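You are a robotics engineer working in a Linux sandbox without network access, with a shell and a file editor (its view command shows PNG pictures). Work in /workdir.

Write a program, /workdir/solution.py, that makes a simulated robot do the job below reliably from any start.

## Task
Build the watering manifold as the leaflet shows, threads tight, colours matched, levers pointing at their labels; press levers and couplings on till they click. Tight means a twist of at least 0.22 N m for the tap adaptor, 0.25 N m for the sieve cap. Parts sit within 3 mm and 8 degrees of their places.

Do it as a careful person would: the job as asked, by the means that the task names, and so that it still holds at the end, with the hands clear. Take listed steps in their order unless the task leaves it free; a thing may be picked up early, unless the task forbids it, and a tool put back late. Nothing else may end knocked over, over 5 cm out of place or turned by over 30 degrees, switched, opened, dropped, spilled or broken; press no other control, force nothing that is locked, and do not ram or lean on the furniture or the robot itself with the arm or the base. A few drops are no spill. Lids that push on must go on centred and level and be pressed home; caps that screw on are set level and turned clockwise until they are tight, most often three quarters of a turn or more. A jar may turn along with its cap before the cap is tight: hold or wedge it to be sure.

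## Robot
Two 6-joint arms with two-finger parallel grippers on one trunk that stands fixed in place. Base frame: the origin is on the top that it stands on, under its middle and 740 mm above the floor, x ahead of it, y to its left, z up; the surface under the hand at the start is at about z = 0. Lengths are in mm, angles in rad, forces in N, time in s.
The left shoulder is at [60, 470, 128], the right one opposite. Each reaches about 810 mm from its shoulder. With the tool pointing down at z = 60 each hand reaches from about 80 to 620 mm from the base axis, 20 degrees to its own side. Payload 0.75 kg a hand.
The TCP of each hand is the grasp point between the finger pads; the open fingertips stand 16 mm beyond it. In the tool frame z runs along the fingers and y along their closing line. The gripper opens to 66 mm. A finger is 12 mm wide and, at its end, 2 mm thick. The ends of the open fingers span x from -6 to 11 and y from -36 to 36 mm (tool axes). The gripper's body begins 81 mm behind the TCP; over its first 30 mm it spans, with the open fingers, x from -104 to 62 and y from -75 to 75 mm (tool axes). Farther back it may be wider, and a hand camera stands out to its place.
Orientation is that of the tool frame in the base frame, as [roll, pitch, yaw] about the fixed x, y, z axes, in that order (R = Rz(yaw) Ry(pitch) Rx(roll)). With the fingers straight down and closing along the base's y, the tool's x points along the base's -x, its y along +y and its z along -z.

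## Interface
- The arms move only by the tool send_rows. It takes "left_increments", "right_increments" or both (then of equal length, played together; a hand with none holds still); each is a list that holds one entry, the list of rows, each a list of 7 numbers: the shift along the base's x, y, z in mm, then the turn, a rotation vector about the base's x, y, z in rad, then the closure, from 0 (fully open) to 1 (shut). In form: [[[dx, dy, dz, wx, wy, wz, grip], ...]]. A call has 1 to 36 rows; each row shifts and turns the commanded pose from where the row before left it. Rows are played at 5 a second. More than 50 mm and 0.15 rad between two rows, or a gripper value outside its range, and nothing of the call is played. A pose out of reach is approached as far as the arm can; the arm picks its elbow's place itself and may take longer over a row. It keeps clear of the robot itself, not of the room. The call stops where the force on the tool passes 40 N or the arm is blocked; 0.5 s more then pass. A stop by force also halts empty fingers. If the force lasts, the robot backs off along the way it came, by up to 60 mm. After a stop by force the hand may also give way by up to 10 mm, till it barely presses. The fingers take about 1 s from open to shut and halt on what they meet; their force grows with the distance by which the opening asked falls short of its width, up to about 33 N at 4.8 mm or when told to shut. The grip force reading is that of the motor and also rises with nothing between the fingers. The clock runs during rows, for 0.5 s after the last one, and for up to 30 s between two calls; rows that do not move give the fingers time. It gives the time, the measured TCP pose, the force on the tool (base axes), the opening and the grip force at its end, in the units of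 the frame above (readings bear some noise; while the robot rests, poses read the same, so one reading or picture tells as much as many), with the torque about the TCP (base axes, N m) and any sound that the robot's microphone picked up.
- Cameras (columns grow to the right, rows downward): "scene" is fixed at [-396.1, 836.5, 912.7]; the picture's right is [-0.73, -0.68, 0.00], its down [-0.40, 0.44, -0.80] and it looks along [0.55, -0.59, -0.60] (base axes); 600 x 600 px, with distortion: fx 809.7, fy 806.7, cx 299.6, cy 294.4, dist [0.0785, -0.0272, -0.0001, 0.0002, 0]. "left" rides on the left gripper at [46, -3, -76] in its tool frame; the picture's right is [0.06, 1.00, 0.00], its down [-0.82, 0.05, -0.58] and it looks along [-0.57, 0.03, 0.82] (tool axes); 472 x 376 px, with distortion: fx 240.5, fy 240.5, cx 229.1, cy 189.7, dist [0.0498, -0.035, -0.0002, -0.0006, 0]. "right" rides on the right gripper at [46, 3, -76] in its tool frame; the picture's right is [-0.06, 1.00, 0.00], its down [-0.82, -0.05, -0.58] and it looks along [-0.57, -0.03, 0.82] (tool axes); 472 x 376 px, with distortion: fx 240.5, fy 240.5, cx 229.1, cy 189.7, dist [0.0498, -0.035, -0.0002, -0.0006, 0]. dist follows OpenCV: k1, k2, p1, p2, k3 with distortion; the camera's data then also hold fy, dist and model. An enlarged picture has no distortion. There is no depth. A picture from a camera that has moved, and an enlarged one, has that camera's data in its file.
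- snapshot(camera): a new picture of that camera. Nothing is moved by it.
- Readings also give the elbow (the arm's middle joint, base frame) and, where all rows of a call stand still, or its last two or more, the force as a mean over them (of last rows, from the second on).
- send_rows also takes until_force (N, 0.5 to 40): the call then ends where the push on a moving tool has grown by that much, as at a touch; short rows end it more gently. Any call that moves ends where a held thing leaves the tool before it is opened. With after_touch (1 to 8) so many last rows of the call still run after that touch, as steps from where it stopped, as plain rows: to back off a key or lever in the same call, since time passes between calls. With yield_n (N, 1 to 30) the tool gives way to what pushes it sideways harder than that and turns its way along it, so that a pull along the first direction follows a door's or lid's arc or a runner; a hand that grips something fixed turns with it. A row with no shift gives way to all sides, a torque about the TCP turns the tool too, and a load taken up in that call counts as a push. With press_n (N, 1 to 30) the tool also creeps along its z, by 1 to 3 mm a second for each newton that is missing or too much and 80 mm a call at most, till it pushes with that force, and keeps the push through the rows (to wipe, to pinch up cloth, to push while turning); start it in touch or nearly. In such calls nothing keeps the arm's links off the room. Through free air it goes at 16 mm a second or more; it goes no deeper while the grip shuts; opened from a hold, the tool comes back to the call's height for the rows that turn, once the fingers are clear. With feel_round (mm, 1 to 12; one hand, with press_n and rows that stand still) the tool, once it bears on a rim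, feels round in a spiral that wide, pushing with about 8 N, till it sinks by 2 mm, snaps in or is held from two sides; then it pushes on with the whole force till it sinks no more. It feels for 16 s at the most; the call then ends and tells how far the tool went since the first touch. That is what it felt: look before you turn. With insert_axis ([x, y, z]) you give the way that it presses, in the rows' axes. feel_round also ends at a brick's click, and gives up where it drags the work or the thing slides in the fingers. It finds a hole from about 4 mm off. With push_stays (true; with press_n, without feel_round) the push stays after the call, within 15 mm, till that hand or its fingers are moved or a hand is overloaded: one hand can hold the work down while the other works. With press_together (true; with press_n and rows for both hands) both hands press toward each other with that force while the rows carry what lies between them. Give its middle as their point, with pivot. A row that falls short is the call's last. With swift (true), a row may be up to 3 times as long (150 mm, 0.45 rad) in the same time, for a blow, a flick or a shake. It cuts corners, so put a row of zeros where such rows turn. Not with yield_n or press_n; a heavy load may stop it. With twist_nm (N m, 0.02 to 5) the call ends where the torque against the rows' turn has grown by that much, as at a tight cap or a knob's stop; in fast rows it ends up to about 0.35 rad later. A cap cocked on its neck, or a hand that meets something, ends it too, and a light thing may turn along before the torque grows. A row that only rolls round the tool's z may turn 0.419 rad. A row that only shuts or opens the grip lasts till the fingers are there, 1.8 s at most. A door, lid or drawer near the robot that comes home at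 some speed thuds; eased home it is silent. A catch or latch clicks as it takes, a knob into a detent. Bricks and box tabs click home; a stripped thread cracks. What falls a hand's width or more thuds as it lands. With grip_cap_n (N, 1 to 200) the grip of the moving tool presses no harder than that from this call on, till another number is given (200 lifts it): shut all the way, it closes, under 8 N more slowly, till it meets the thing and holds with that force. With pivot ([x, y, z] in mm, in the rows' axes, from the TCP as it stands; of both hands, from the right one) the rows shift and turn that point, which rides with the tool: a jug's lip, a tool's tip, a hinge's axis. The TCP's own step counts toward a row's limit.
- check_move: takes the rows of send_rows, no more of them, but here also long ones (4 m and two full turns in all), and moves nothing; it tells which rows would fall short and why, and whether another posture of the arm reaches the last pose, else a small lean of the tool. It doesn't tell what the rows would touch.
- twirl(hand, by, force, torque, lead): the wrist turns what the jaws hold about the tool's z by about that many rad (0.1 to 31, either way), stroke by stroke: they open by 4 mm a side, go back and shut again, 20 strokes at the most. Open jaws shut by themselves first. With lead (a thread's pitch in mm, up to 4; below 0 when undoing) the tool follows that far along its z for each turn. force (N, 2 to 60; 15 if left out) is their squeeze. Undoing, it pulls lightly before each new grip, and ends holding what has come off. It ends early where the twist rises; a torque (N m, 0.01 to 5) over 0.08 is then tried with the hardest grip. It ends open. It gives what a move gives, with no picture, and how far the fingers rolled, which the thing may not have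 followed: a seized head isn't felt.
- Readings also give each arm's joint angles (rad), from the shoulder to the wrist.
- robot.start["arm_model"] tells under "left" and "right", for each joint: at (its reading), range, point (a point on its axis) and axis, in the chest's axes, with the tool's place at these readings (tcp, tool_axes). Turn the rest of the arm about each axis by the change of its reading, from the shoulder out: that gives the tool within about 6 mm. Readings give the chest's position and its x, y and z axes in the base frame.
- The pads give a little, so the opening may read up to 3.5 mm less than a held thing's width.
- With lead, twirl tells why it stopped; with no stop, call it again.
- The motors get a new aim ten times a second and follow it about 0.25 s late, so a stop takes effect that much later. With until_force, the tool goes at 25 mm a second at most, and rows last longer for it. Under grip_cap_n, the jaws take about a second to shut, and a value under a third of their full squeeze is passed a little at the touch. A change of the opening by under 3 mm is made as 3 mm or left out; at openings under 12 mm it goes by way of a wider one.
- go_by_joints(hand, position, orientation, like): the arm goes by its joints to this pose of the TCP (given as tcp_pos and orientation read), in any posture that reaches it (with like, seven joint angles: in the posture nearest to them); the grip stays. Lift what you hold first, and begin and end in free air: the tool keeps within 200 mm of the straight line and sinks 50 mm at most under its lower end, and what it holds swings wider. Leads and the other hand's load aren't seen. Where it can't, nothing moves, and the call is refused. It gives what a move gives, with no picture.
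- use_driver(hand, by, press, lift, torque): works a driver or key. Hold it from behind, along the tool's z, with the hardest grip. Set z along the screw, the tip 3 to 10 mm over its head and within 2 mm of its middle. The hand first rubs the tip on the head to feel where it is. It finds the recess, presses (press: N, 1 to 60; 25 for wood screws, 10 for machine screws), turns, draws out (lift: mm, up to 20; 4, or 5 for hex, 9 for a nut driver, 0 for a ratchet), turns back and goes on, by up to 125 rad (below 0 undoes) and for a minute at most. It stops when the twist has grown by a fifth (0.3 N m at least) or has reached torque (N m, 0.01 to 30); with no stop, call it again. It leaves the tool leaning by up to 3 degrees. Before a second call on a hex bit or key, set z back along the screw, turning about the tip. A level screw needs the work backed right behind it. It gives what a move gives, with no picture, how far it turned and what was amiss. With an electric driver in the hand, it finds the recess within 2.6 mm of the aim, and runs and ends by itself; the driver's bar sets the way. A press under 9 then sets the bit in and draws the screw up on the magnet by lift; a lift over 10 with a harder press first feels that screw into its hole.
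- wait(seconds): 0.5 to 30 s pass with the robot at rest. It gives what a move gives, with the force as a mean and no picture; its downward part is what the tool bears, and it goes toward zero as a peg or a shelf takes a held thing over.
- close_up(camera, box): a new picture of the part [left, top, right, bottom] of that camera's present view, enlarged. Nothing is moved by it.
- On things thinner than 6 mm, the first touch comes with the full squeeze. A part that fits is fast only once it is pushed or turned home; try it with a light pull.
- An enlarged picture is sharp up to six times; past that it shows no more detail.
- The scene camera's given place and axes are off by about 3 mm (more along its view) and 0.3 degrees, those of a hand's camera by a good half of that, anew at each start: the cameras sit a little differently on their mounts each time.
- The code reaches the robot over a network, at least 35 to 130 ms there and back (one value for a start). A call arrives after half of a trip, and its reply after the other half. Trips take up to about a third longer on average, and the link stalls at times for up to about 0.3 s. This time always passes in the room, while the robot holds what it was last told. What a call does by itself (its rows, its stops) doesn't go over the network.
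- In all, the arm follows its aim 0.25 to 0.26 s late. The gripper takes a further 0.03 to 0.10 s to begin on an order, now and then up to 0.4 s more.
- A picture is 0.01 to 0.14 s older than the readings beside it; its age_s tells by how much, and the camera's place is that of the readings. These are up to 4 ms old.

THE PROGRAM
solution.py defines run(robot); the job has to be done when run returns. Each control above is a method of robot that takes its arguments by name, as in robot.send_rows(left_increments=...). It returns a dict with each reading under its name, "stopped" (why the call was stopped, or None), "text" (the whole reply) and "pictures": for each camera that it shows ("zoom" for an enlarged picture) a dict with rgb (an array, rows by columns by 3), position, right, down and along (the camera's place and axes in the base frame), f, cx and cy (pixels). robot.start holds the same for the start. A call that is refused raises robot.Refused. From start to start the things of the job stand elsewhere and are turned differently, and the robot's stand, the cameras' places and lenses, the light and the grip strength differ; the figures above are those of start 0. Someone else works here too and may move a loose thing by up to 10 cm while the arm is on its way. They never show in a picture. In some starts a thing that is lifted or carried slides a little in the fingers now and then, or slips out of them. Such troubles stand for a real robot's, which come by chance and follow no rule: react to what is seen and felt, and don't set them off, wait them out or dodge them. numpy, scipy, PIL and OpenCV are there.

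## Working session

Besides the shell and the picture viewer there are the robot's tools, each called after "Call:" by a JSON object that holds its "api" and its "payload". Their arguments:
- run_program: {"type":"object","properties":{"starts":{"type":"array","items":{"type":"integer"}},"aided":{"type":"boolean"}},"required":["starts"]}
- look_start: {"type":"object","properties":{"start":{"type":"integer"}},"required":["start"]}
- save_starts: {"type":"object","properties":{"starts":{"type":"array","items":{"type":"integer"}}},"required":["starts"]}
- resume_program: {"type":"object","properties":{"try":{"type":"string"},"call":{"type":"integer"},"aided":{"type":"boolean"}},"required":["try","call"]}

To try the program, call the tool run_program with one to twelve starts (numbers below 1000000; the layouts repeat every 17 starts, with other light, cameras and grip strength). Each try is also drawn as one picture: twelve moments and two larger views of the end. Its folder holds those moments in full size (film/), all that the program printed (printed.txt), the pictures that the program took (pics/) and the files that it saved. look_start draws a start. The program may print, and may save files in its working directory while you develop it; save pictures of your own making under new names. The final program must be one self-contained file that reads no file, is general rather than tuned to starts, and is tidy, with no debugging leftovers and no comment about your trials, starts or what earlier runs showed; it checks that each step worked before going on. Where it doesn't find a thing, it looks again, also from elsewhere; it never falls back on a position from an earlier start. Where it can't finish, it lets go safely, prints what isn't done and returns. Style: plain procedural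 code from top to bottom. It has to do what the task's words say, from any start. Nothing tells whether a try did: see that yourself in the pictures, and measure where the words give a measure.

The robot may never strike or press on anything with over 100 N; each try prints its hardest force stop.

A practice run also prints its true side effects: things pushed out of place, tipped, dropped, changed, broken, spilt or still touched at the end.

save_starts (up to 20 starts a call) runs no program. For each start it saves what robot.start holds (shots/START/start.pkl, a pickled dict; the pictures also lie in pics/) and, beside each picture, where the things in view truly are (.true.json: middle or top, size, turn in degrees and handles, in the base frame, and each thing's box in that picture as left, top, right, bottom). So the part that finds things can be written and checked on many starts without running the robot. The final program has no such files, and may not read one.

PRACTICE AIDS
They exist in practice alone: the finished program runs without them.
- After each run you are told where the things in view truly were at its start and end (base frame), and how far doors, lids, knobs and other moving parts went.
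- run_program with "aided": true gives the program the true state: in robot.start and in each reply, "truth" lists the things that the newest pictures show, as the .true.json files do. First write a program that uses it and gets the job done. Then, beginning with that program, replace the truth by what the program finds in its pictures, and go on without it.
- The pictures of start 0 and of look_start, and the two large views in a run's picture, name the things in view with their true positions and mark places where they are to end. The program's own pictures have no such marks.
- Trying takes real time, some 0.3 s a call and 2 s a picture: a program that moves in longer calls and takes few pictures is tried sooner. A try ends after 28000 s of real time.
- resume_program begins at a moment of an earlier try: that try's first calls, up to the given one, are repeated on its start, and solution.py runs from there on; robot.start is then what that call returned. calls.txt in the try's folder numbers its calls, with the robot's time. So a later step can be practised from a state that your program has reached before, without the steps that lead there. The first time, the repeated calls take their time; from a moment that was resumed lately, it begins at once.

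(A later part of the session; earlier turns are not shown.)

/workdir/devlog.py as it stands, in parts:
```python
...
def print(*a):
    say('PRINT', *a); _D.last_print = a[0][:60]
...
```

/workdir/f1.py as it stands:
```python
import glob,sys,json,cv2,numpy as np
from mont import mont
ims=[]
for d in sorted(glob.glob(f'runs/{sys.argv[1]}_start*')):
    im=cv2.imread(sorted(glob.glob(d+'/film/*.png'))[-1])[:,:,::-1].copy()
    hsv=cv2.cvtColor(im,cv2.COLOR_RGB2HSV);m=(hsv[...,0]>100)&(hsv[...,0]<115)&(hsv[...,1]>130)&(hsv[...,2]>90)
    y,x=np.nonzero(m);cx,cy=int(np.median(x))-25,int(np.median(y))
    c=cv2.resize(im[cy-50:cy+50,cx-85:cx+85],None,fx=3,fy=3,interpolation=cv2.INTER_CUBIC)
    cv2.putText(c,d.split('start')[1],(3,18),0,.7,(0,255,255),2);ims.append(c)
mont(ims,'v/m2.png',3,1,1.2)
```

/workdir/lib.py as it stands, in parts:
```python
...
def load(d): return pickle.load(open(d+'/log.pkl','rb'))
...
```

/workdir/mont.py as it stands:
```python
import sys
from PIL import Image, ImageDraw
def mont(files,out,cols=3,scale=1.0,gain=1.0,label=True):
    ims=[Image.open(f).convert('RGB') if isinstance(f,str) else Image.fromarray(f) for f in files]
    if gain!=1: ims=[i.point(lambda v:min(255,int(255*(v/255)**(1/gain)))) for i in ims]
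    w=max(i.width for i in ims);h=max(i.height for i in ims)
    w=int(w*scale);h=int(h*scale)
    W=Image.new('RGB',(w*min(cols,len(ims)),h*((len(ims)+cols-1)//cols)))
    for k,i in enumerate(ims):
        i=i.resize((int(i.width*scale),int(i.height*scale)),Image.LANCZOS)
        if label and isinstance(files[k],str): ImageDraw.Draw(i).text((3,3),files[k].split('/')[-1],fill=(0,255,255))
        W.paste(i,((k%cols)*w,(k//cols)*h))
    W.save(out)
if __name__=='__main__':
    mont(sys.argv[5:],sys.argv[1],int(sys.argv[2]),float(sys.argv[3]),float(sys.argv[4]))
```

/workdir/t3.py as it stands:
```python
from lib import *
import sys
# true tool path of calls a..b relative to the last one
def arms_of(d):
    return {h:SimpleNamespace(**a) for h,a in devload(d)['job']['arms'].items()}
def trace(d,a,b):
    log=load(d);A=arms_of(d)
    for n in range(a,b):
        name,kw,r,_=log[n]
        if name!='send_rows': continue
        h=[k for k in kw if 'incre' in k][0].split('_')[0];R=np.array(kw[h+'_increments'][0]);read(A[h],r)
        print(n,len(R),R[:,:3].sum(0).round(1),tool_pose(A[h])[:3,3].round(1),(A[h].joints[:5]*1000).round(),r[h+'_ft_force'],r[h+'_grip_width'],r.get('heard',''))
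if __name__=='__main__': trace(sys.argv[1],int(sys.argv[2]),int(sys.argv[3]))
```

View /workdir/v/m1.png

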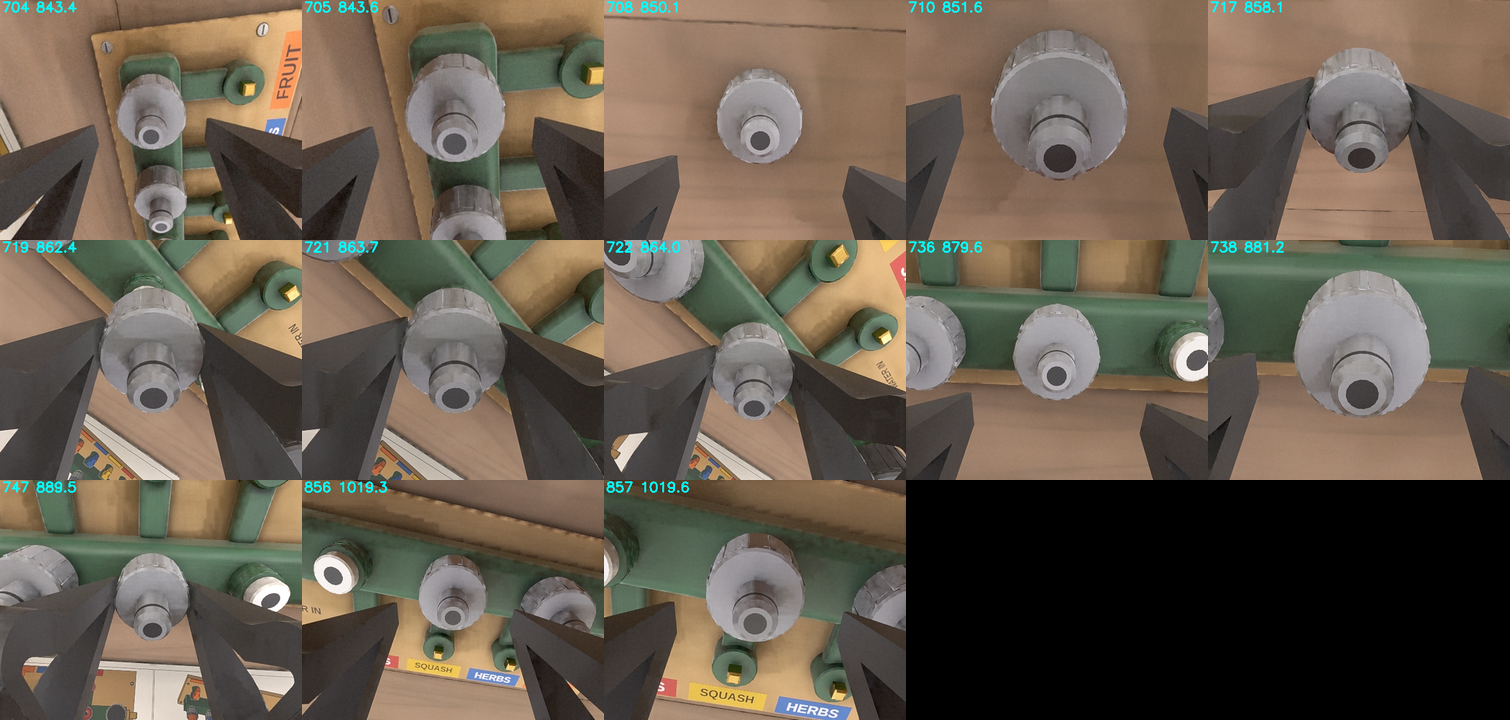

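```bash
cd /workdir; cat > solution.py <<'EOF'
def run(robot):
    s = robot.start
    print({k: v for k, v in s.items() if k.startswith("left") or k in ("time", "stopped", "heard")})
    print(s.get("text", "")[:300])
EOF
```

```text
(no output)
```

Call:
{"api": "resume_program", "payload": {"try": "027_start312", "call": 731}}

```text
start 312: the program ran to its end; ended at 874 s after 0 calls; force stops 1, the hardest at 40 N; side effects: none; picture: runs/029_start312/film.png
truly, at the start (base frame, mm): check valve middle [315.0, 323.0, 12.0], turned 70.0 degrees; check valve middle [308.0, 525.0, 12.0], turned 119.0 degrees; check valve middle [312.0, 375.0, 12.0], turned 99.0 degrees; check valve middle [403.0, 396.0, 12.0], turned -84.0 degrees; mesh sieve middle [165.0, 263.0, 23.0], turned 172.0 degrees; tap adaptor middle [269.0, 450.0, 22.0], turned 106.0 degrees; red hose coupling middle [156.0, -339.0, 15.0], turned -166.0 degrees; red tap lever middle [115.0, -82.0, 8.0], turned 123.0 degrees; tap adaptor middle [414.0, 525.0, 22.0], turned -13.0 degrees; yellow hose coupling middle [363.0, -157.0, 15.0], turned -47.0 degrees; yellow tap lever middle [212.0, -79.0, 8.0], turned -18.0 degrees; tap adaptor middle [450.0, 287.0, 22.0], turned -93.0 degrees; blue hose coupling middle [453.0, -274.0, 15.0], turned -102.0 degrees; blue tap lever middle [342.0, -259.0, 8.0], turned -179.0 degrees; tap adaptor middle [198.0, 443.0, 22.0], turned 65.0 degrees; orange hose coupling middle [431.0, -139.0, 15.0], turned -83.0 degrees
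truly, at the end (base frame, mm): check valve middle [358.0, 91.0, 66.0], turned 93.0 degrees; check valve middle [358.0, 25.0, 66.0], turned 119.0 degrees; check valve middle [358.0, -40.0, 66.0], turned 161.0 degrees; check valve middle [358.0, 155.0, 66.0], turned -83.0 degrees; tap adaptor middle [358.0, 25.0, 79.0], turned 102.0 degrees; red hose coupling middle [156.0, -339.0, 15.0], turned -166.0 degrees; red tap lever middle [115.0, -82.0, 8.0], turned 123.0 degrees; tap adaptor middle [358.0, 90.0, 85.0], turned 31.0 degrees; yellow hose coupling middle [363.0, -157.0, 15.0], turned -47.0 degrees; yellow tap lever middle [212.0, -79.0, 8.0], turned -18.0 degrees; tap adaptor middle [358.0, -40.0, 79.0], turned -168.0 degrees; blue hose coupling middle [453.0, -274.0, 15.0], turned -102.0 degrees; blue tap lever middle [342.0, -259.0, 8.0], turned -179.0 degrees; orange hose coupling middle [431.0, -139.0, 15.0], turned -83.0 degrees; orange tap lever middle [205.0, -276.0, 8.0], turned 102.0 degrees; sieve cap middle [358.0, 235.0, 88.0], turned -144.0 degrees
{'stopped': None, 'time': 873.9, 'left_tcp_pos': [354.8, 81.9, 126.9], 'left_orientation': [-3.093, -0.002, -2.347], 'left_ft_force': [1.1, -0.8, -2.1], 'left_moment': [-0.08, -0.13, -0.01], 'left_grip_width': 49.8, 'left_gripper_force': 0.0, 'left_joint angles': [0.923, 0.44, 0.0, 1.292, -0.005, 1.361, 1.719], 'left_elbow': [169.0, 324.9, 374.1], "left joints allow a turn about the tool's z of": [4.712, -1.222]}
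time: 873.9
left_tcp_pos: [354.8, 81.9, 126.9]
left_orientation: [-3.093, -0.002, -2.347]
left_ft_force: [1.1, -0.8, -2.1]
left_moment: [-0.08, -0.13, -0.01]
left_grip_width: 49.8
left_gripper_force: 0.0
left_joint angles: [0.923, 0.44, 0.0, 1.292, -0.005, 1.361, 1.719]
left_elbow: [169.0, 324.9, 37
```

Call:
{"api": "resume_program", "payload": {"try": "027_start312", "call": 730}}

```text
start 312: the program ran to its end; ended at 872 s after 0 calls; force stops 1, the hardest at 40 N; side effects: none; picture: runs/030_start312/film.png
truly, at the start (base frame, mm): check valve middle [315.0, 323.0, 12.0], turned 70.0 degrees; check valve middle [308.0, 525.0, 12.0], turned 119.0 degrees; check valve middle [312.0, 375.0, 12.0], turned 99.0 degrees; check valve middle [403.0, 396.0, 12.0], turned -84.0 degrees; mesh sieve middle [165.0, 263.0, 23.0], turned 172.0 degrees; tap adaptor middle [269.0, 450.0, 22.0], turned 106.0 degrees; red hose coupling middle [156.0, -339.0, 15.0], turned -166.0 degrees; red tap lever middle [115.0, -82.0, 8.0], turned 123.0 degrees; tap adaptor middle [414.0, 525.0, 22.0], turned -13.0 degrees; yellow hose coupling middle [363.0, -157.0, 15.0], turned -47.0 degrees; yellow tap lever middle [212.0, -79.0, 8.0], turned -18.0 degrees; tap adaptor middle [450.0, 287.0, 22.0], turned -93.0 degrees; blue hose coupling middle [453.0, -274.0, 15.0], turned -102.0 degrees; blue tap lever middle [342.0, -259.0, 8.0], turned -179.0 degrees; tap adaptor middle [198.0, 443.0, 22.0], turned 65.0 degrees; orange hose coupling middle [431.0, -139.0, 15.0], turned -83.0 degrees
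truly, at the end (base frame, mm): check valve middle [358.0, 91.0, 66.0], turned 93.0 degrees; check valve middle [358.0, 25.0, 66.0], turned 119.0 degrees; check valve middle [358.0, -40.0, 66.0], turned 161.0 degrees; check valve middle [358.0, 155.0, 66.0], turned -83.0 degrees; tap adaptor middle [358.0, 25.0, 79.0], turned 102.0 degrees; red hose coupling middle [156.0, -339.0, 15.0], turned -166.0 degrees; red tap lever middle [115.0, -82.0, 8.0], turned 123.0 degrees; tap adaptor middle [358.0, 90.0, 85.0], turned 31.0 degrees; yellow hose coupling middle [363.0, -157.0, 15.0], turned -47.0 degrees; yellow tap lever middle [212.0, -79.0, 8.0], turned -18.0 degrees; tap adaptor middle [358.0, -40.0, 79.0], turned -168.0 degrees; blue hose coupling middle [453.0, -274.0, 15.0], turned -102.0 degrees; blue tap lever middle [342.0, -259.0, 8.0], turned -179.0 degrees; orange hose coupling middle [431.0, -139.0, 15.0], turned -83.0 degrees; orange tap lever middle [205.0, -276.0, 8.0], turned 102.0 degrees; sieve cap middle [358.0, 235.0, 88.0], turned -144.0 degrees
{'stopped': None, 'time': 872.5, 'left_tcp_pos': [354.9, 82.2, 86.4], 'left_orientation': [-3.093, -0.002, -2.346], 'left_ft_force': [1.6, -1.4, 1.0], 'left_mean force': [1.28, -1.64, 0.31], 'left_moment': [0.08, 0.05, -0.02], 'left_grip_width': 49.8, 'left_gripper_force': 0.0, 'left_joint angles': [0.923, 0.471, 0.0, 1.379, -0.005, 1.244, 1.719], 'left_elbow': [173.9, 319.1, 368.0], "left joints allow a turn about the tool's z of": [4.712, -1.222]}
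time: 872.5
left_tcp_pos: [354.9, 82.2, 86.4]
left_orientation: [-3.093, -0.002, -2.346]
left_ft_force: [1.6, -1.4, 1.0]
left_mean force: [1.28, -1.64, 0.31]
left_moment: [0.08, 0.05, -0.02]
left_grip_width: 49.8
left_gripper_force: 0.0
left_joint angles: [0.923, 0.471, 0.0, 1.379, -0.005, 1.244, 1.
```

Call:
{"api": "resume_program", "payload": {"try": "027_start312", "call": 728}}

```text
start 312: the program ran to its end; ended at 870 s after 0 calls; force stops 1, the hardest at 40 N; side effects: wm adaptor1 is still touched; picture: runs/031_start312/film.png
truly, at the start (base frame, mm): check valve middle [315.0, 323.0, 12.0], turned 70.0 degrees; check valve middle [308.0, 525.0, 12.0], turned 119.0 degrees; check valve middle [312.0, 375.0, 12.0], turned 99.0 degrees; check valve middle [403.0, 396.0, 12.0], turned -84.0 degrees; mesh sieve middle [165.0, 263.0, 23.0], turned 172.0 degrees; tap adaptor middle [269.0, 450.0, 22.0], turned 106.0 degrees; red hose coupling middle [156.0, -339.0, 15.0], turned -166.0 degrees; red tap lever middle [115.0, -82.0, 8.0], turned 123.0 degrees; tap adaptor middle [414.0, 525.0, 22.0], turned -13.0 degrees; yellow hose coupling middle [363.0, -157.0, 15.0], turned -47.0 degrees; yellow tap lever middle [212.0, -79.0, 8.0], turned -18.0 degrees; tap adaptor middle [450.0, 287.0, 22.0], turned -93.0 degrees; blue hose coupling middle [453.0, -274.0, 15.0], turned -102.0 degrees; blue tap lever middle [342.0, -259.0, 8.0], turned -179.0 degrees; tap adaptor middle [198.0, 443.0, 22.0], turned 65.0 degrees; orange hose coupling middle [431.0, -139.0, 15.0], turned -83.0 degrees
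truly, at the end (base frame, mm): check valve middle [358.0, 91.0, 66.0], turned 93.0 degrees; check valve middle [358.0, 25.0, 66.0], turned 119.0 degrees; check valve middle [358.0, -40.0, 66.0], turned 161.0 degrees; check valve middle [358.0, 155.0, 66.0], turned -83.0 degrees; tap adaptor middle [358.0, 25.0, 79.0], turned 102.0 degrees; red hose coupling middle [156.0, -339.0, 15.0], turned -166.0 degrees; red tap lever middle [115.0, -82.0, 8.0], turned 123.0 degrees; tap adaptor middle [358.0, 90.0, 86.0], turned 31.0 degrees; yellow hose coupling middle [363.0, -157.0, 15.0], turned -47.0 degrees; yellow tap lever middle [212.0, -79.0, 8.0], turned -18.0 degrees; tap adaptor middle [358.0, -40.0, 79.0], turned -168.0 degrees; blue hose coupling middle [453.0, -274.0, 15.0], turned -102.0 degrees; blue tap lever middle [342.0, -259.0, 8.0], turned -179.0 degrees; orange hose coupling middle [431.0, -139.0, 15.0], turned -83.0 degrees; orange tap lever middle [205.0, -276.0, 8.0], turned 102.0 degrees; sieve cap middle [358.0, 235.0, 88.0], turned -144.0 degrees
{'stopped': 'stopped in row 2 (left hand): the force on the tool passed its limit at 40 N (the readings are from after the stop); the commanded pose is now the measured one', 'time': 870.3, 'left_tcp_pos': [354.9, 82.2, 86.5], 'left_orientation': [-3.093, -0.002, -2.346], 'left_ft_force': [2.3, -2.3, 1.1], 'left_moment': [0.13, 0.07, -0.02], 'left_grip_width': 35.7, 'left_gripper_force': 33.0, 'left_joint angles': [0.923, 0.471, 0.0, 1.379, -0.005, 1.244, 1.719], 'left_elbow': [174.0, 318.9, 368.1], "left joints allow a turn about the tool's z of": [4.712, -1.222]}
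time: 870.3
left_tcp_pos: [354.9, 82.2, 86.5]
left_orientation: [-3.093, -0.002, -2.346]
left_ft_force: [2.3, -2.3, 1.1]
left_moment: [0.13, 0.07, -0.02]
left_grip_width: 35.7
left_gripper_force: 33.0
left_joint angles: [0.923, 0.471, 0.0, 1.379, -0.005, 1.244, 1.719]
left_elbow: [174.0, 318.9, 368.
```

```bash
cd /workdir; cp final_027.py solution.py
```

```text
(no output)
```

```bash
cd /workdir; cat > solution.py <<'EOF'
def run(robot):
    s = robot.start
    print({k: v for k, v in s.items() if k.startswith("left") or k in ("time", "stopped", "heard")})
EOF
export OMP_NUM_THREADS=1; python3 t3.py runs/028_start312 741 764; python3 - <<'EOF'
from lib import *
log=load('runs/028_start312')
for n in range(743,763): 
    if log[n][0]=='send_rows': print(n,log[n][2]['left_tcp_pos'],log[n][2]['left_ft_force'])
EOF
```

```text
743 2 [ 0.5  0.7 -2.1] [353.   93.1  95.5] [-926.  462. 1359.   12. 1272.] [-0.4, -1.1, 1.8] 35.7 
744 2 [ 0.7 -0.5  0.1] [352.9  93.5  93.1] [-926.  466. 1361.   12. 1270.] [-1.3, 2.8, -0.1] 35.7 
745 2 [-0.3  0.7 -2.7] [353.2  93.2  92.2] [-926.  466. 1364.   13. 1265.] [0.7, -0.7, 1.4] 35.7 
746 2 [ 0.2 -0.1 -1.7] [353.8  92.8  90.1] [-927.  467. 1370.   16. 1253.] [0.6, -1.1, 0.5] 35.7 
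747 2 [-0.1  0.1 -7.2] [353.8  92.7  88.1] [-928.  470. 1371.   19. 1249.] [-2.5, 5.1, 6.1] 35.7 
748 2 [ 0.6  0.4 -2.4] [353.7  92.7  87.7] [-928.  470. 1372.   19. 1248.] [-3.1, 2.8, 9.5] 35.7 
749 3 [ 0.3 -1.2  6.2] [352.8  93.4  86.2] [-929.  474. 1371.   18. 1254.] [-3.1, 3.5, -0.2] 35.7 
750 2 [ 1.4 -1.  22.4] [353.5  91.9  93.5] [-927.  474. 1347.   12. 1280.] [0.8, -0.7, -2.6] 35.7 
753 2 [-0.3  2.4  0.2] [354.3  92.5  96.4] [-927.  460. 1360.   16. 1264.] [4.4, -5.7, -0.1] 35.7 
754 2 [-0.4  0.6 -1.8] [354.3  93.   95.5] [-926.  459. 1364.   16. 1261.] [4.0, -6.2, -1.0] 35.7 
755 2 [-0.9 -0.2 -3.2] [354.1  92.7  93.8] [-927.  459. 1370.   16. 1252.] [3.5, -4.6, 0.1] 35.7 
756 2 [-0.3  0.4 -2.9] [353.3  93.6  90.1] [-927.  458. 1384.   16. 1238.] [3.8, -5.1, 0.5] 35.7 
757 2 [ -0.5   0.7 -14.1] [352.5  93.6  86.3] [-927.  458. 1398.   14. 1222.] [-0.2, -0.7, 0.4] 35.7 
758 2 [ 1.9 -1.6  0.5] [352.8  93.7  86. ] [-928.  459. 1397.   17. 1222.] [-2.7, 2.4, 0.1] 35.7 
759 2 [ 0.4 -0.5 -2. ] [352.7  93.1  84.4] [-929.  463. 1396.   18. 1221.] [-3.3, 2.2, 4.4] 35.7 
760 2 [-1.9  2.3 -5.5] [352.7  93.1  84.2] [-930.  456. 1408.   20. 1206.] [-0.4, -1.4, 12.3] 35.7 
761 2 [-2.6  0.6 -0.1] [352.7  93.2  84.1] [-927.  457. 1406.   13. 1208.] [-1.7, -0.4, 6.0] 35.7 
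762 2 [-0.   0.  -0.1] [352.7  93.2  84.1] [-926.  460. 1402.   10. 1213.] [0.0, 0.7, 3.8] 35.7 
763 2 [-0.   0.  -0.1] [352.7  93.2  84. ] [-926.  461. 1401.    9. 1214.] [-0.8, 0.6, 5.2] 35.7 
743 [354.8, 81.5, 95.8] [-0.4, -1.1, 1.8]
744 [354.7, 81.9, 93.4] [-1.3, 2.8, -0.1]
745 [355.0, 81.6, 92.5] [0.7, -0.7, 1.4]
746 [355.6, 81.2, 90.5] [0.6, -1.1, 0.5]
747 [355.6, 81.0, 88.5] [-2.5, 5.1, 6.1]
748 [355.5, 81.0, 88.1] [-3.1, 2.8, 9.5]
749 [354.6, 81.7, 86.5] [-3.1, 3.5, -0.2]
750 [355.3, 80.3, 93.7] [0.8, -0.7, -2.6]
753 [356.1, 80.8, 96.8] [4.4, -5.7, -0.1]
754 [356.1, 81.3, 95.9] [4.0, -6.2, -1.0]
755 [355.9, 81.0, 94.3] [3.5, -4.6, 0.1]
756 [355.1, 82.0, 90.6] [3.8, -5.1, 0.5]
757 [354.3, 82.0, 86.8] [-0.2, -0.7, 0.4]
758 [354.6, 82.1, 86.5] [-2.7, 2.4, 0.1]
759 [354.5, 81.5, 84.9] [-3.3, 2.2, 4.4]
760 [354.4, 81.5, 84.8] [-0.4, -1.4, 12.3]
761 [354.5, 81.6, 84.7] [-1.7, -0.4, 6.0]
762 [354.5, 81.6, 84.6] [0.0, 0.7, 3.8]
```

Call:
{"api": "resume_program", "payload": {"try": "027_start312", "call": 727}}

```text
start 312: the program ran to its end; ended at 869 s after 0 calls; force stops 0; side effects: wm adaptor1 is still touched; picture: runs/032_start312/film.png
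truly, at the start (base frame, mm): check valve middle [315.0, 323.0, 12.0], turned 70.0 degrees; check valve middle [308.0, 525.0, 12.0], turned 119.0 degrees; check valve middle [312.0, 375.0, 12.0], turned 99.0 degrees; check valve middle [403.0, 396.0, 12.0], turned -84.0 degrees; mesh sieve middle [165.0, 263.0, 23.0], turned 172.0 degrees; tap adaptor middle [269.0, 450.0, 22.0], turned 106.0 degrees; red hose coupling middle [156.0, -339.0, 15.0], turned -166.0 degrees; red tap lever middle [115.0, -82.0, 8.0], turned 123.0 degrees; tap adaptor middle [414.0, 525.0, 22.0], turned -13.0 degrees; yellow hose coupling middle [363.0, -157.0, 15.0], turned -47.0 degrees; yellow tap lever middle [212.0, -79.0, 8.0], turned -18.0 degrees; tap adaptor middle [450.0, 287.0, 22.0], turned -93.0 degrees; blue hose coupling middle [453.0, -274.0, 15.0], turned -102.0 degrees; blue tap lever middle [342.0, -259.0, 8.0], turned -179.0 degrees; tap adaptor middle [198.0, 443.0, 22.0], turned 65.0 degrees; orange hose coupling middle [431.0, -139.0, 15.0], turned -83.0 degrees
truly, at the end (base frame, mm): check valve middle [358.0, 91.0, 66.0], turned 93.0 degrees; check valve middle [358.0, 25.0, 66.0], turned 119.0 degrees; check valve middle [358.0, -40.0, 66.0], turned 161.0 degrees; check valve middle [358.0, 155.0, 66.0], turned -83.0 degrees; tap adaptor middle [358.0, 25.0, 79.0], turned 102.0 degrees; red hose coupling middle [156.0, -339.0, 15.0], turned -166.0 degrees; red tap lever middle [115.0, -82.0, 8.0], turned 123.0 degrees; tap adaptor middle [358.0, 91.0, 87.0], turned 31.0 degrees; yellow hose coupling middle [363.0, -157.0, 15.0], turned -47.0 degrees; yellow tap lever middle [212.0, -79.0, 8.0], turned -18.0 degrees; tap adaptor middle [358.0, -40.0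, 79.0], turned -168.0 degrees; blue hose coupling middle [453.0, -274.0, 15.0], turned -102.0 degrees; blue tap lever middle [342.0, -259.0, 8.0], turned -179.0 degrees; orange hose coupling middle [431.0, -139.0, 15.0], turned -83.0 degrees; orange tap lever middle [205.0, -276.0, 8.0], turned 102.0 degrees; sieve cap middle [358.0, 235.0, 88.0], turned -144.0 degrees
{'stopped': None, 'time': 869.0, 'left_tcp_pos': [354.5, 82.8, 87.8], 'left_orientation': [-3.089, -0.002, -2.347], 'left_ft_force': [0.3, -0.2, 1.1], 'left_moment': [-0.13, -0.05, -0.01], 'left_grip_width': 35.7, 'left_gripper_force': 33.0, 'left_joint angles': [0.923, 0.464, 0.0, 1.384, -0.005, 1.241, 1.717], 'left_elbow': [173.0, 320.9, 370.1], "left joints allow a turn about the tool's z of": [4.712, -1.222]}
```

```bash
cd /workdir; cp final_027.py solution.py
```

```text
(no output)
```

```bash
cd /workdir; cmp solution.py final_027.py && cat src/*.py | cmp - solution.py && echo "final file in place"
```

```text
final file in place
```

Call:
{"api": "run_program", "payload": {"starts": [315,316,317,318,319,320,321,322]}}

```text
start 315: the program ran to its end; ended at 2004 s after 1637 calls; force stops 0; side effects: none; picture: runs/033_start315/film.png
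truly, at the start (base frame, mm): check valve middle [469.0, 238.0, 12.0], turned -24.0 degrees; check valve middle [455.0, 78.0, 12.0], turned 117.0 degrees; check valve middle [199.0, 314.0, 12.0], turned -160.0 degrees; check valve middle [143.0, 130.0, 12.0], turned -177.0 degrees; mesh sieve middle [386.0, 325.0, 23.0], turned 149.0 degrees; tap adaptor middle [360.0, 218.0, 22.0], turned 35.0 degrees; red hose coupling middle [268.0, -484.0, 15.0], turned -81.0 degrees; red tap lever middle [429.0, -309.0, 8.0], turned 133.0 degrees; tap adaptor middle [567.0, 347.0, 22.0], turned -94.0 degrees; yellow hose coupling middle [339.0, -331.0, 15.0], turned 25.0 degrees; yellow tap lever middle [445.0, -104.0, 8.0], turned -104.0 degrees; tap adaptor middle [209.0, 182.0, 22.0], turned 112.0 degrees; blue hose coupling middle [215.0, -23.0, 15.0], turned -125.0 degrees; blue tap lever middle [338.0, -409.0, 8.0], turned -3.0 degrees; tap adaptor middle [93.0, 311.0, 22.0], turned 26.0 degrees; orange hose coupling middle [193.0, -109.0, 15.0], turned -108.0 degrees
truly, at the end (base frame, mm): check valve middle [358.0, -190.0, 66.0], turned -75.0 degrees; check valve middle [358.0, -126.0, 66.0], turned 112.0 degrees; mesh sieve middle [357.0, 85.0, 74.0], turned 145.0 degrees; tap adaptor middle [358.0, -125.0, 79.0], turned -18.0 degrees; red hose coupling middle [358.0, 5.0, 106.0], turned -96.0 degrees; red tap lever middle [280.0, 5.0, 44.0], turned -92.0 degrees; tap adaptor middle [358.0, -190.0, 79.0], turned 170.0 degrees; yellow hose coupling middle [358.0, -60.0, 106.0], turned 112.0 degrees; yellow tap lever middle [280.0, -60.0, 44.0], turned -92.0 degrees; tap adaptor middle [358.0, -60.0, 79.0], turned 18.0 degrees; blue hose coupling middle [358.0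, -125.0, 106.0], turned 3.0 degrees; blue tap lever middle [280.0, -125.0, 44.0], turned -90.0 degrees; tap adaptor middle [358.0, 5.0, 79.0], turned 37.0 degrees; orange hose coupling middle [358.0, -190.0, 106.0], turned 34.0 degrees; orange tap lever middle [280.0, -190.0, 44.0], turned -91.0 degrees; sieve cap middle [358.0, 85.0, 88.0], turned 9.0 degrees
coupling of the yellow outlet: the coupling is not seen as it should be in the hand
The manifold is built.

start 316: the program ran to its end; ended at 1896 s after 1589 calls; force stops 0; side effects: none; picture: runs/033_start316/film.png
truly, at the start (base frame, mm): check valve middle [203.0, 24.0, 12.0], turned -157.0 degrees; check valve middle [85.0, 161.0, 12.0], turned 166.0 degrees; check valve middle [418.0, 192.0, 12.0], turned 148.0 degrees; check valve middle [46.0, 234.0, 12.0], turned 88.0 degrees; mesh sieve middle [343.0, 339.0, 23.0], turned -74.0 degrees; tap adaptor middle [440.0, 87.0, 22.0], turned -29.0 degrees; red hose coupling middle [392.0, -246.0, 15.0], turned 154.0 degrees; red tap lever middle [317.0, -292.0, 8.0], turned 164.0 degrees; tap adaptor middle [269.0, 263.0, 22.0], turned -39.0 degrees; yellow hose coupling middle [124.0, -299.0, 15.0], turned 17.0 degrees; yellow tap lever middle [172.0, -125.0, 8.0], turned 126.0 degrees; tap adaptor middle [193.0, 334.0, 22.0], turned 109.0 degrees; blue hose coupling middle [493.0, -359.0, 15.0], turned -82.0 degrees; blue tap lever middle [235.0, -436.0, 8.0], turned 19.0 degrees; tap adaptor middle [523.0, 270.0, 22.0], turned -42.0 degrees; orange hose coupling middle [88.0, -162.0, 15.0], turned -112.0 degrees
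truly, at the end (base frame, mm): check valve middle [358.0, -140.0, 66.0], turned -28.0 degrees; mesh sieve middle [358.0, 134.0, 74.0], turned -74.0 degrees; tap adaptor middle [358.0, -10.0, 79.0], turned -55.0 degrees; red hose coupling middle [358.0, 55.0, 106.0], turned -1.0 degrees; red tap lever middle [280.0, 55.0, 44.0], turned -91.0 degrees; tap adaptor middle [358.0, -75.0, 79.0], turned -93.0 degrees; yellow hose coupling middle [358.0, -10.0, 106.0], turned -64.0 degrees; yellow tap lever middle [280.0, -10.0, 44.0], turned -92.0 degrees; tap adaptor middle [358.0, 55.0, 79.0], turned 55.0 degrees; blue hose coupling middle [358.0, -75.0, 106.0], turned -78.0 degrees; tap adaptor middle [358.0, -140.0, 79.0], turned -142.0 degrees; orange hose coupling middle [358.0, -140.0, 106.0], turned -44.0 degrees; sieve cap middle [358.0, 135.0, 88.0], turned -76.0 degrees; clay plant pot middle [398.0, 620.0, 70.0], turned -90.0 degrees; seed tray middle [488.0, -610.0, 25.0], turned -3.0 degrees
The manifold is built.

start 317: the program ran to its end; ended at 2065 s after 1710 calls; force stops 0; side effects: none; picture: runs/033_start317/film.png
truly, at the start (base frame, mm): check valve middle [97.0, 134.0, 12.0], turned 61.0 degrees; check valve middle [464.0, 216.0, 12.0], turned 31.0 degrees; check valve middle [627.0, 317.0, 12.0], turned 56.0 degrees; check valve middle [91.0, 296.0, 12.0], turned 72.0 degrees; mesh sieve middle [423.0, 335.0, 23.0], turned -157.0 degrees; tap adaptor middle [515.0, 352.0, 22.0], turned -71.0 degrees; red hose coupling middle [140.0, -51.0, 15.0], turned -72.0 degrees; red tap lever middle [295.0, -223.0, 8.0], turned 165.0 degrees; tap adaptor middle [254.0, 292.0, 22.0], turned 124.0 degrees; yellow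 hose coupling middle [360.0, -280.0, 15.0], turned -164.0 degrees; yellow tap lever middle [464.0, -197.0, 8.0], turned 54.0 degrees; tap adaptor middle [240.0, 500.0, 22.0], turned -151.0 degrees; blue hose coupling middle [453.0, -16.0, 15.0], turned -149.0 degrees; blue tap lever middle [150.0, -337.0, 8.0], turned -129.0 degrees; tap adaptor middle [330.0, 368.0, 22.0], turned 15.0 degrees; orange hose coupling middle [568.0, -209.0, 15.0], turned 130.0 degrees
truly, at the end (base frame, mm): check valve middle [358.0, -90.0, 66.0], turned -38.0 degrees; check valve middle [358.0, 105.0, 66.0], turned -61.0 degrees; mesh sieve middle [358.0, 185.0, 74.0], turned -157.0 degrees; tap adaptor middle [358.0, 105.0, 79.0], turned -122.0 degrees; red hose coupling middle [358.0, 105.0, 106.0], turned 1.0 degrees; red tap lever middle [280.0, 105.0, 44.0], turned -90.0 degrees; tap adaptor middle [358.0, -25.0, 79.0], turned 120.0 degrees; yellow hose coupling middle [358.0, 40.0, 106.0], turned -45.0 degrees; yellow tap lever middle [280.0, 40.0, 44.0], turned -89.0 degrees; tap adaptor middle [358.0, 40.0, 79.0], turned 66.0 degrees; blue hose coupling middle [358.0, -25.0, 106.0], turned 118.0 degrees; blue tap lever middle [280.0, -25.0, 44.0], turned -90.0 degrees; tap adaptor middle [358.0, -90.0, 79.0], turned -33.0 degrees; orange hose coupling middle [358.0, -90.0, 106.0], turned 170.0 degrees; orange tap lever middle [280.0, -90.0, 44.0], turned -90.0 degrees; sieve cap middle [358.0, 185.0, 88.0], turned -44.0 degrees
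valve of the yellow outlet: the valve is no longer where it was
lever of the blue outlet: the lever is no longer where it was
lever of the blue outlet: the hand doesn't get down to the lever
The manifold is built.

start 318: the program ran to its end; ended at 1978 s after 1689 calls; force stops 0; side effects: none; picture: runs/033_start318/film.png
truly, at the start (base frame, mm): check valve middle [178.0, -22.0, 12.0], turned 34.0 degrees; check valve middle [457.0, 207.0, 12.0], turned 177.0 degrees; check valve middle [84.0, 285.0, 12.0], turned -34.0 degrees; check valve middle [233.0, 274.0, 12.0], turned 107.0 degrees; mesh sieve middle [166.0, 254.0, 23.0], turned -67.0 degrees; tap adaptor middle [560.0, 470.0, 22.0], turned 75.0 degrees; red hose coupling middle [376.0, -323.0, 15.0], turned 135.0 degrees; red tap lever middle [76.0, -118.0, 8.0], turned -1.0 degrees; tap adaptor middle [174.0, 140.0, 22.0], turned -123.0 degrees; yellow hose coupling middle [439.0, -160.0, 15.0], turned 160.0 degrees; yellow tap lever middle [305.0, -193.0, 8.0], turned -24.0 degrees; tap adaptor middle [225.0, 463.0, 22.0], turned 132.0 degrees; blue hose coupling middle [427.0, -86.0, 15.0], turned 119.0 degrees; blue tap lever middle [272.0, -344.0, 8.0], turned -156.0 degrees; tap adaptor middle [446.0, 443.0, 22.0], turned 18.0 degrees; orange hose coupling middle [123.0, 57.0, 15.0], turned -147.0 degrees
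truly, at the end (base frame, mm): check valve middle [358.0, 105.0, 66.0], turned 170.0 degrees; check valve middle [358.0, 40.0, 66.0], turned 96.0 degrees; tap adaptor middle [358.0, 105.0, 79.0], turned 22.0 degrees; red hose coupling middle [358.0, 105.0, 106.0], turned -26.0 degrees; red tap lever middle [280.0, 105.0, 44.0], turned -90.0 degrees; tap adaptor middle [358.0, -25.0, 79.0], turned -124.0 degrees; yellow hose coupling middle [358.0, 40.0, 106.0], turned -65.0 degrees; yellow tap lever middle [280.0, 40.0, 44.0], turned -90.0 degrees; tap adaptor middle [358.0, 40.0, 79.0], turned 164.0 degrees; blue hose coupling middle [358.0, -25.0, 106.0], turned 131.0 degrees; blue tap lever middle [280.0, -25.0, 44.0], turned -90.0 degrees; tap adaptor middle [358.0, -90.0, 79.0], turned 1.0 degrees; orange hose coupling middle [358.0, -90.0, 106.0], turned -99.0 degrees; orange tap lever middle [280.0, -90.0, 44.0], turned -88.0 degrees; sieve cap middle [358.0, 185.0, 88.0], turned -30.0 degrees; clay plant pot middle [398.0, 670.0, 70.0], turned -90.0 degrees
valve of the red outlet: the valve is no longer where it was
coupling of the blue outlet: the left arm stopped: stopped in row 30 (left hand): the held thing left the tool; the commanded pose is now the measured one
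coupling of the orange outlet: the coupling lies otherwise than it seemed to
The manifold is built.

start 319: the program ran to its end; ended at 1825 s after 1561 calls; force stops 0; side effects: none; picture: runs/033_start319/film.png
truly, at the start (base frame, mm): check valve middle [191.0, 50.0, 12.0], turned -131.0 degrees; check valve middle [225.0, 383.0, 12.0], turned -143.0 degrees; check valve middle [251.0, 555.0, 12.0], turned -160.0 degrees; check valve middle [423.0, 221.0, 12.0], turned 101.0 degrees; mesh sieve middle [61.0, 279.0, 23.0], turned -138.0 degrees; tap adaptor middle [430.0, 107.0, 22.0], turned -81.0 degrees; red hose coupling middle [196.0, -178.0, 15.0], turned 166.0 degrees; red tap lever middle [413.0, -248.0, 8.0], turned 110.0 degrees; tap adaptor middle [422.0, 319.0, 22.0], turned 173.0 degrees; yellow hose coupling middle [389.0, -325.0, 15.0], turned -142.0 degrees; yellow tap lever middle [335.0, -206.0, 8.0], turned 86.0 degrees; tap adaptor middle [289.0, 476.0, 22.0], turned -86.0 degrees; blue hose coupling middle [445.0, 36.0, 15.0], turned 175.0 degrees; blue tap lever middle [168.0, -360.0, 8.0], turned -5.0 degrees; tap adaptor middle [340.0, 315.0, 22.0], turned -177.0 degrees; orange hose coupling middle [406.0, -181.0, 15.0], turned -169.0 degrees
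truly, at the end (base frame, mm): check valve middle [358.0, 105.0, 66.0], turned 101.0 degrees; tap adaptor middle [358.0, -25.0, 79.0], turned -93.0 degrees; red hose coupling middle [358.0, 105.0, 106.0], turned 48.0 degrees; red tap lever middle [280.0, 105.0, 44.0], turned -89.0 degrees; tap adaptor middle [358.0, 105.0, 79.0], turned 121.0 degrees; yellow hose coupling middle [358.0, 40.0, 106.0], turned 10.0 degrees; yellow tap lever middle [280.0, 40.0, 44.0], turned -92.0 degrees; tap adaptor middle [358.0, 40.0, 79.0], turned -98.0 degrees; blue hose coupling middle [358.0, -25.0, 106.0], turned 172.0 degrees; blue tap lever middle [280.0, -25.0, 44.0], turned -90.0 degrees; tap adaptor middle [358.0, -90.0, 79.0], turned -135.0 degrees; orange hose coupling middle [358.0, -90.0, 106.0], turned 159.0 degrees; orange tap lever middle [280.0, -90.0, 44.0], turned -89.0 degrees; sieve cap middle [358.0, 185.0, 88.0], turned -156.0 degrees; clay plant pot middle [398.0, 670.0, 70.0], turned -90.0 degrees; seed tray middle [488.0, -560.0, 25.0], turned -3.0 degrees
valve of the orange outlet: the valve is no longer where it was
The manifold is built.

start 320: the program ran to its end; ended at 1835 s after 1529 calls; force stops 0; side effects: none; picture: runs/033_start320/film.png
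truly, at the start (base frame, mm): check valve middle [437.0, 166.0, 12.0], turned 118.0 degrees; check valve middle [166.0, 318.0, 12.0], turned -26.0 degrees; check valve middle [463.0, 404.0, 12.0], turned 96.0 degrees; check valve middle [479.0, 353.0, 12.0], turned 177.0 degrees; mesh sieve middle [450.0, 289.0, 23.0], turned 11.0 degrees; tap adaptor middle [429.0, 517.0, 22.0], turned 8.0 degrees; red hose coupling middle [200.0, -94.0, 15.0], turned -147.0 degrees; red tap lever middle [298.0, -204.0, 8.0], turned 86.0 degrees; tap adaptor middle [387.0, 451.0, 22.0], turned -69.0 degrees; yellow hose coupling middle [305.0, -131.0, 15.0], turned -129.0 degrees; yellow tap lever middle [436.0, -73.0, 8.0], turned -111.0 degrees; tap adaptor middle [278.0, 551.0, 22.0], turned -59.0 degrees; blue hose coupling middle [460.0, 14.0, 15.0], turned 62.0 degrees; blue tap lever middle [143.0, -311.0, 8.0], turned -115.0 degrees; tap adaptor middle [338.0, 637.0, 22.0], turned 178.0 degrees; orange hose coupling middle [187.0, -191.0, 15.0], turned -84.0 degrees
truly, at the end (base frame, mm): check valve middle [358.0, 205.0, 66.0], turned 117.0 degrees; check valve middle [358.0, 140.0, 66.0], turned 136.0 degrees; mesh sieve middle [358.0, 285.0, 74.0], turned 9.0 degrees; tap adaptor middle [358.0, 205.0, 79.0], turned -39.0 degrees; red hose coupling middle [358.0, 205.0, 106.0], turned 35.0 degrees; red tap lever middle [280.0, 205.0, 44.0], turned -90.0 degrees; tap adaptor middle [358.0, 140.0, 79.0], turned -120.0 degrees; yellow hose coupling middle [358.0, 140.0, 106.0], turned 49.0 degrees; yellow tap lever middle [280.0, 140.0, 44.0], turned -90.0 degrees; tap adaptor middle [358.0, 10.0, 79.0], turned -64.0 degrees; blue hose coupling middle [358.0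, 75.0, 106.0], turned 166.0 degrees; blue tap lever middle [280.0, 75.0, 44.0], turned -91.0 degrees; tap adaptor middle [358.0, 75.0, 79.0], turned -83.0 degrees; orange hose coupling middle [358.0, 10.0, 106.0], turned 24.0 degrees; orange tap lever middle [280.0, 10.0, 44.0], turned -90.0 degrees; sieve cap middle [358.0, 285.0, 88.0], turned 21.0 degrees
coupling of the blue outlet: the hand doesn't get down to the coupling
The manifold is built.

start 321: the program ran to its end; ended at 2012 s after 1611 calls; force stops 0; side effects: none; picture: runs/033_start321/film.png
truly, at the start (base frame, mm): check valve middle [198.0, 500.0, 12.0], turned 26.0 degrees; check valve middle [425.0, 142.0, 12.0], turned 102.0 degrees; check valve middle [42.0, 77.0, 12.0], turned -174.0 degrees; check valve middle [169.0, 163.0, 12.0], turned 8.0 degrees; mesh sieve middle [376.0, 308.0, 23.0], turned -61.0 degrees; tap adaptor middle [186.0, 406.0, 22.0], turned 58.0 degrees; red hose coupling middle [377.0, -77.0, 15.0], turned 15.0 degrees; red tap lever middle [363.0, -147.0, 8.0], turned 152.0 degrees; tap adaptor middle [165.0, 332.0, 22.0], turned -177.0 degrees; yellow hose coupling middle [468.0, -347.0, 15.0], turned -124.0 degrees; yellow tap lever middle [243.0, -181.0, 8.0], turned 16.0 degrees; tap adaptor middle [267.0, 534.0, 22.0], turned 9.0 degrees; blue hose coupling middle [133.0, -59.0, 15.0], turned -130.0 degrees; blue tap lever middle [121.0, -264.0, 8.0], turned -117.0 degrees; tap adaptor middle [295.0, 296.0, 22.0], turned -6.0 degrees; orange hose coupling middle [118.0, -196.0, 15.0], turned 92.0 degrees
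truly, at the end (base frame, mm): check valve middle [308.0, -25.0, 66.0], turned 45.0 degrees; mesh sieve middle [308.0, 185.0, 74.0], turned -62.0 degrees; tap adaptor middle [308.0, 105.0, 79.0], turned 143.0 degrees; red hose coupling middle [308.0, 105.0, 106.0], turned 144.0 degrees; red tap lever middle [230.0, 105.0, 44.0], turned -90.0 degrees; tap adaptor middle [308.0, -25.0, 79.0], turned 26.0 degrees; yellow hose coupling middle [308.0, 40.0, 106.0], turned -141.0 degrees; yellow tap lever middle [230.0, 40.0, 44.0], turned -92.0 degrees; tap adaptor middle [308.0, 40.0, 79.0], turned 121.0 degrees; blue hose coupling middle [308.0, -25.0, 106.0], turned -68.0 degrees; blue tap lever middle [230.0, -25.0, 44.0], turned -90.0 degrees; tap adaptor middle [308.0, -90.0, 79.0], turned 8.0 degrees; orange hose coupling middle [308.0, -90.0, 106.0], turned -131.0 degrees; orange tap lever middle [230.0, -90.0, 44.0], turned -90.0 degrees; sieve cap middle [308.0, 185.0, 88.0], turned 154.0 degrees; clay plant pot middle [348.0, 670.0, 70.0], turned -90.0 degrees
valve of the orange outlet: the valve lies otherwise than it seemed to
lever of the yellow outlet: the lever is no longer where it was
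coupling of the orange outlet: the coupling lies otherwise than it seemed to
The manifold is built.

start 322: the program ran to its end; ended at 1829 s after 1545 calls; force stops 0; side effects: none; picture: runs/033_start322/film.png
truly, at the start (base frame, mm): check valve middle [422.0, 400.0, 12.0], turned -108.0 degrees; check valve middle [258.0, 386.0, 12.0], turned -21.0 degrees; check valve middle [328.0, 244.0, 12.0], turned -14.0 degrees; check valve middle [84.0, 333.0, 12.0], turned -164.0 degrees; mesh sieve middle [249.0, 328.0, 23.0], turned -60.0 degrees; tap adaptor middle [394.0, 268.0, 22.0], turned -23.0 degrees; red hose coupling middle [449.0, -258.0, 15.0], turned 165.0 degrees; red tap lever middle [329.0, -277.0, 8.0], turned 114.0 degrees; tap adaptor middle [416.0, 68.0, 22.0], turned -1.0 degrees; yellow hose coupling middle [124.0, -169.0, 15.0], turned -169.0 degrees; yellow tap lever middle [259.0, -232.0, 8.0], turned -93.0 degrees; tap adaptor middle [199.0, 486.0, 22.0], turned 39.0 degrees; blue hose coupling middle [432.0, -177.0, 15.0], turned -95.0 degrees; blue tap lever middle [308.0, -338.0, 8.0], turned 108.0 degrees; tap adaptor middle [481.0, 464.0, 22.0], turned 23.0 degrees; orange hose coupling middle [155.0, -235.0, 15.0], turned 74.0 degrees
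truly, at the end (base frame, mm): check valve middle [308.0, 54.0, 66.0], turned -23.0 degrees; check valve middle [308.0, -75.0, 66.0], turned 64.0 degrees; mesh sieve middle [308.0, 134.0, 74.0], turned -59.0 degrees; tap adaptor middle [308.0, -10.0, 79.0], turned -29.0 degrees; red hose coupling middle [308.0, 55.0, 106.0], turned -136.0 degrees; red tap lever middle [230.0, 55.0, 44.0], turned -90.0 degrees; tap adaptor middle [308.0, -75.0, 79.0], turned 20.0 degrees; yellow hose coupling middle [308.0, -10.0, 106.0], turned -66.0 degrees; yellow tap lever middle [230.0, -10.0, 44.0], turned -89.0 degrees; tap adaptor middle [308.0, -140.0, 79.0], turned -30.0 degrees; blue hose coupling middle [308.0, -75.0, 106.0], turned -19.0 degrees; blue tap lever middle [230.0, -75.0, 44.0], turned -89.0 degrees; tap adaptor middle [308.0, 55.0, 79.0], turned -43.0 degrees; orange hose coupling middle [308.0, -140.0, 106.0], turned 35.0 degrees; orange tap lever middle [230.0, -140.0, 44.0], turned -91.0 degrees; sieve cap middle [308.0, 135.0, 88.0], turned -21.0 degrees
The manifold is built.
```

```bash
cd /workdir; export OMP_NUM_THREADS=1; cmp solution.py final_027.py && cmp solution.py runs/033_start322/solution.py && echo same; sed -i 's/im\[cy-50:cy+50,cx-85:cx+85\],None,fx=3,fy=3/im[cy-75:cy+65,cx-105:cx+95],None,fx=2.5,fy=2.5/' f1.py; python3 f1.py 033; python3 - <<'EOF'
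import glob,os,cv2
from mont import mont
ims=[]
for d in ('runs/033_start316','runs/027_start310'):
    F=sorted(glob.glob(d+'/pics/*_zoom.png'),key=lambda f:int(os.path.basename(f).split('_')[0]))
    import json
    F=[f for f in F if json.load(open(f[:-3]+'json'))['f']<380][-8:]
    for f in F:
        im=cv2.imread(f)[:,:,::-1].copy();cv2.putText(im,d[-3:]+' '+os.path.basename(f)[:4],(3,18),0,.7,(0,255,255),2);ims.append(im)
mont(ims,'v/m1.png',4,.8,1.3)
EOF
```

```text
same
```

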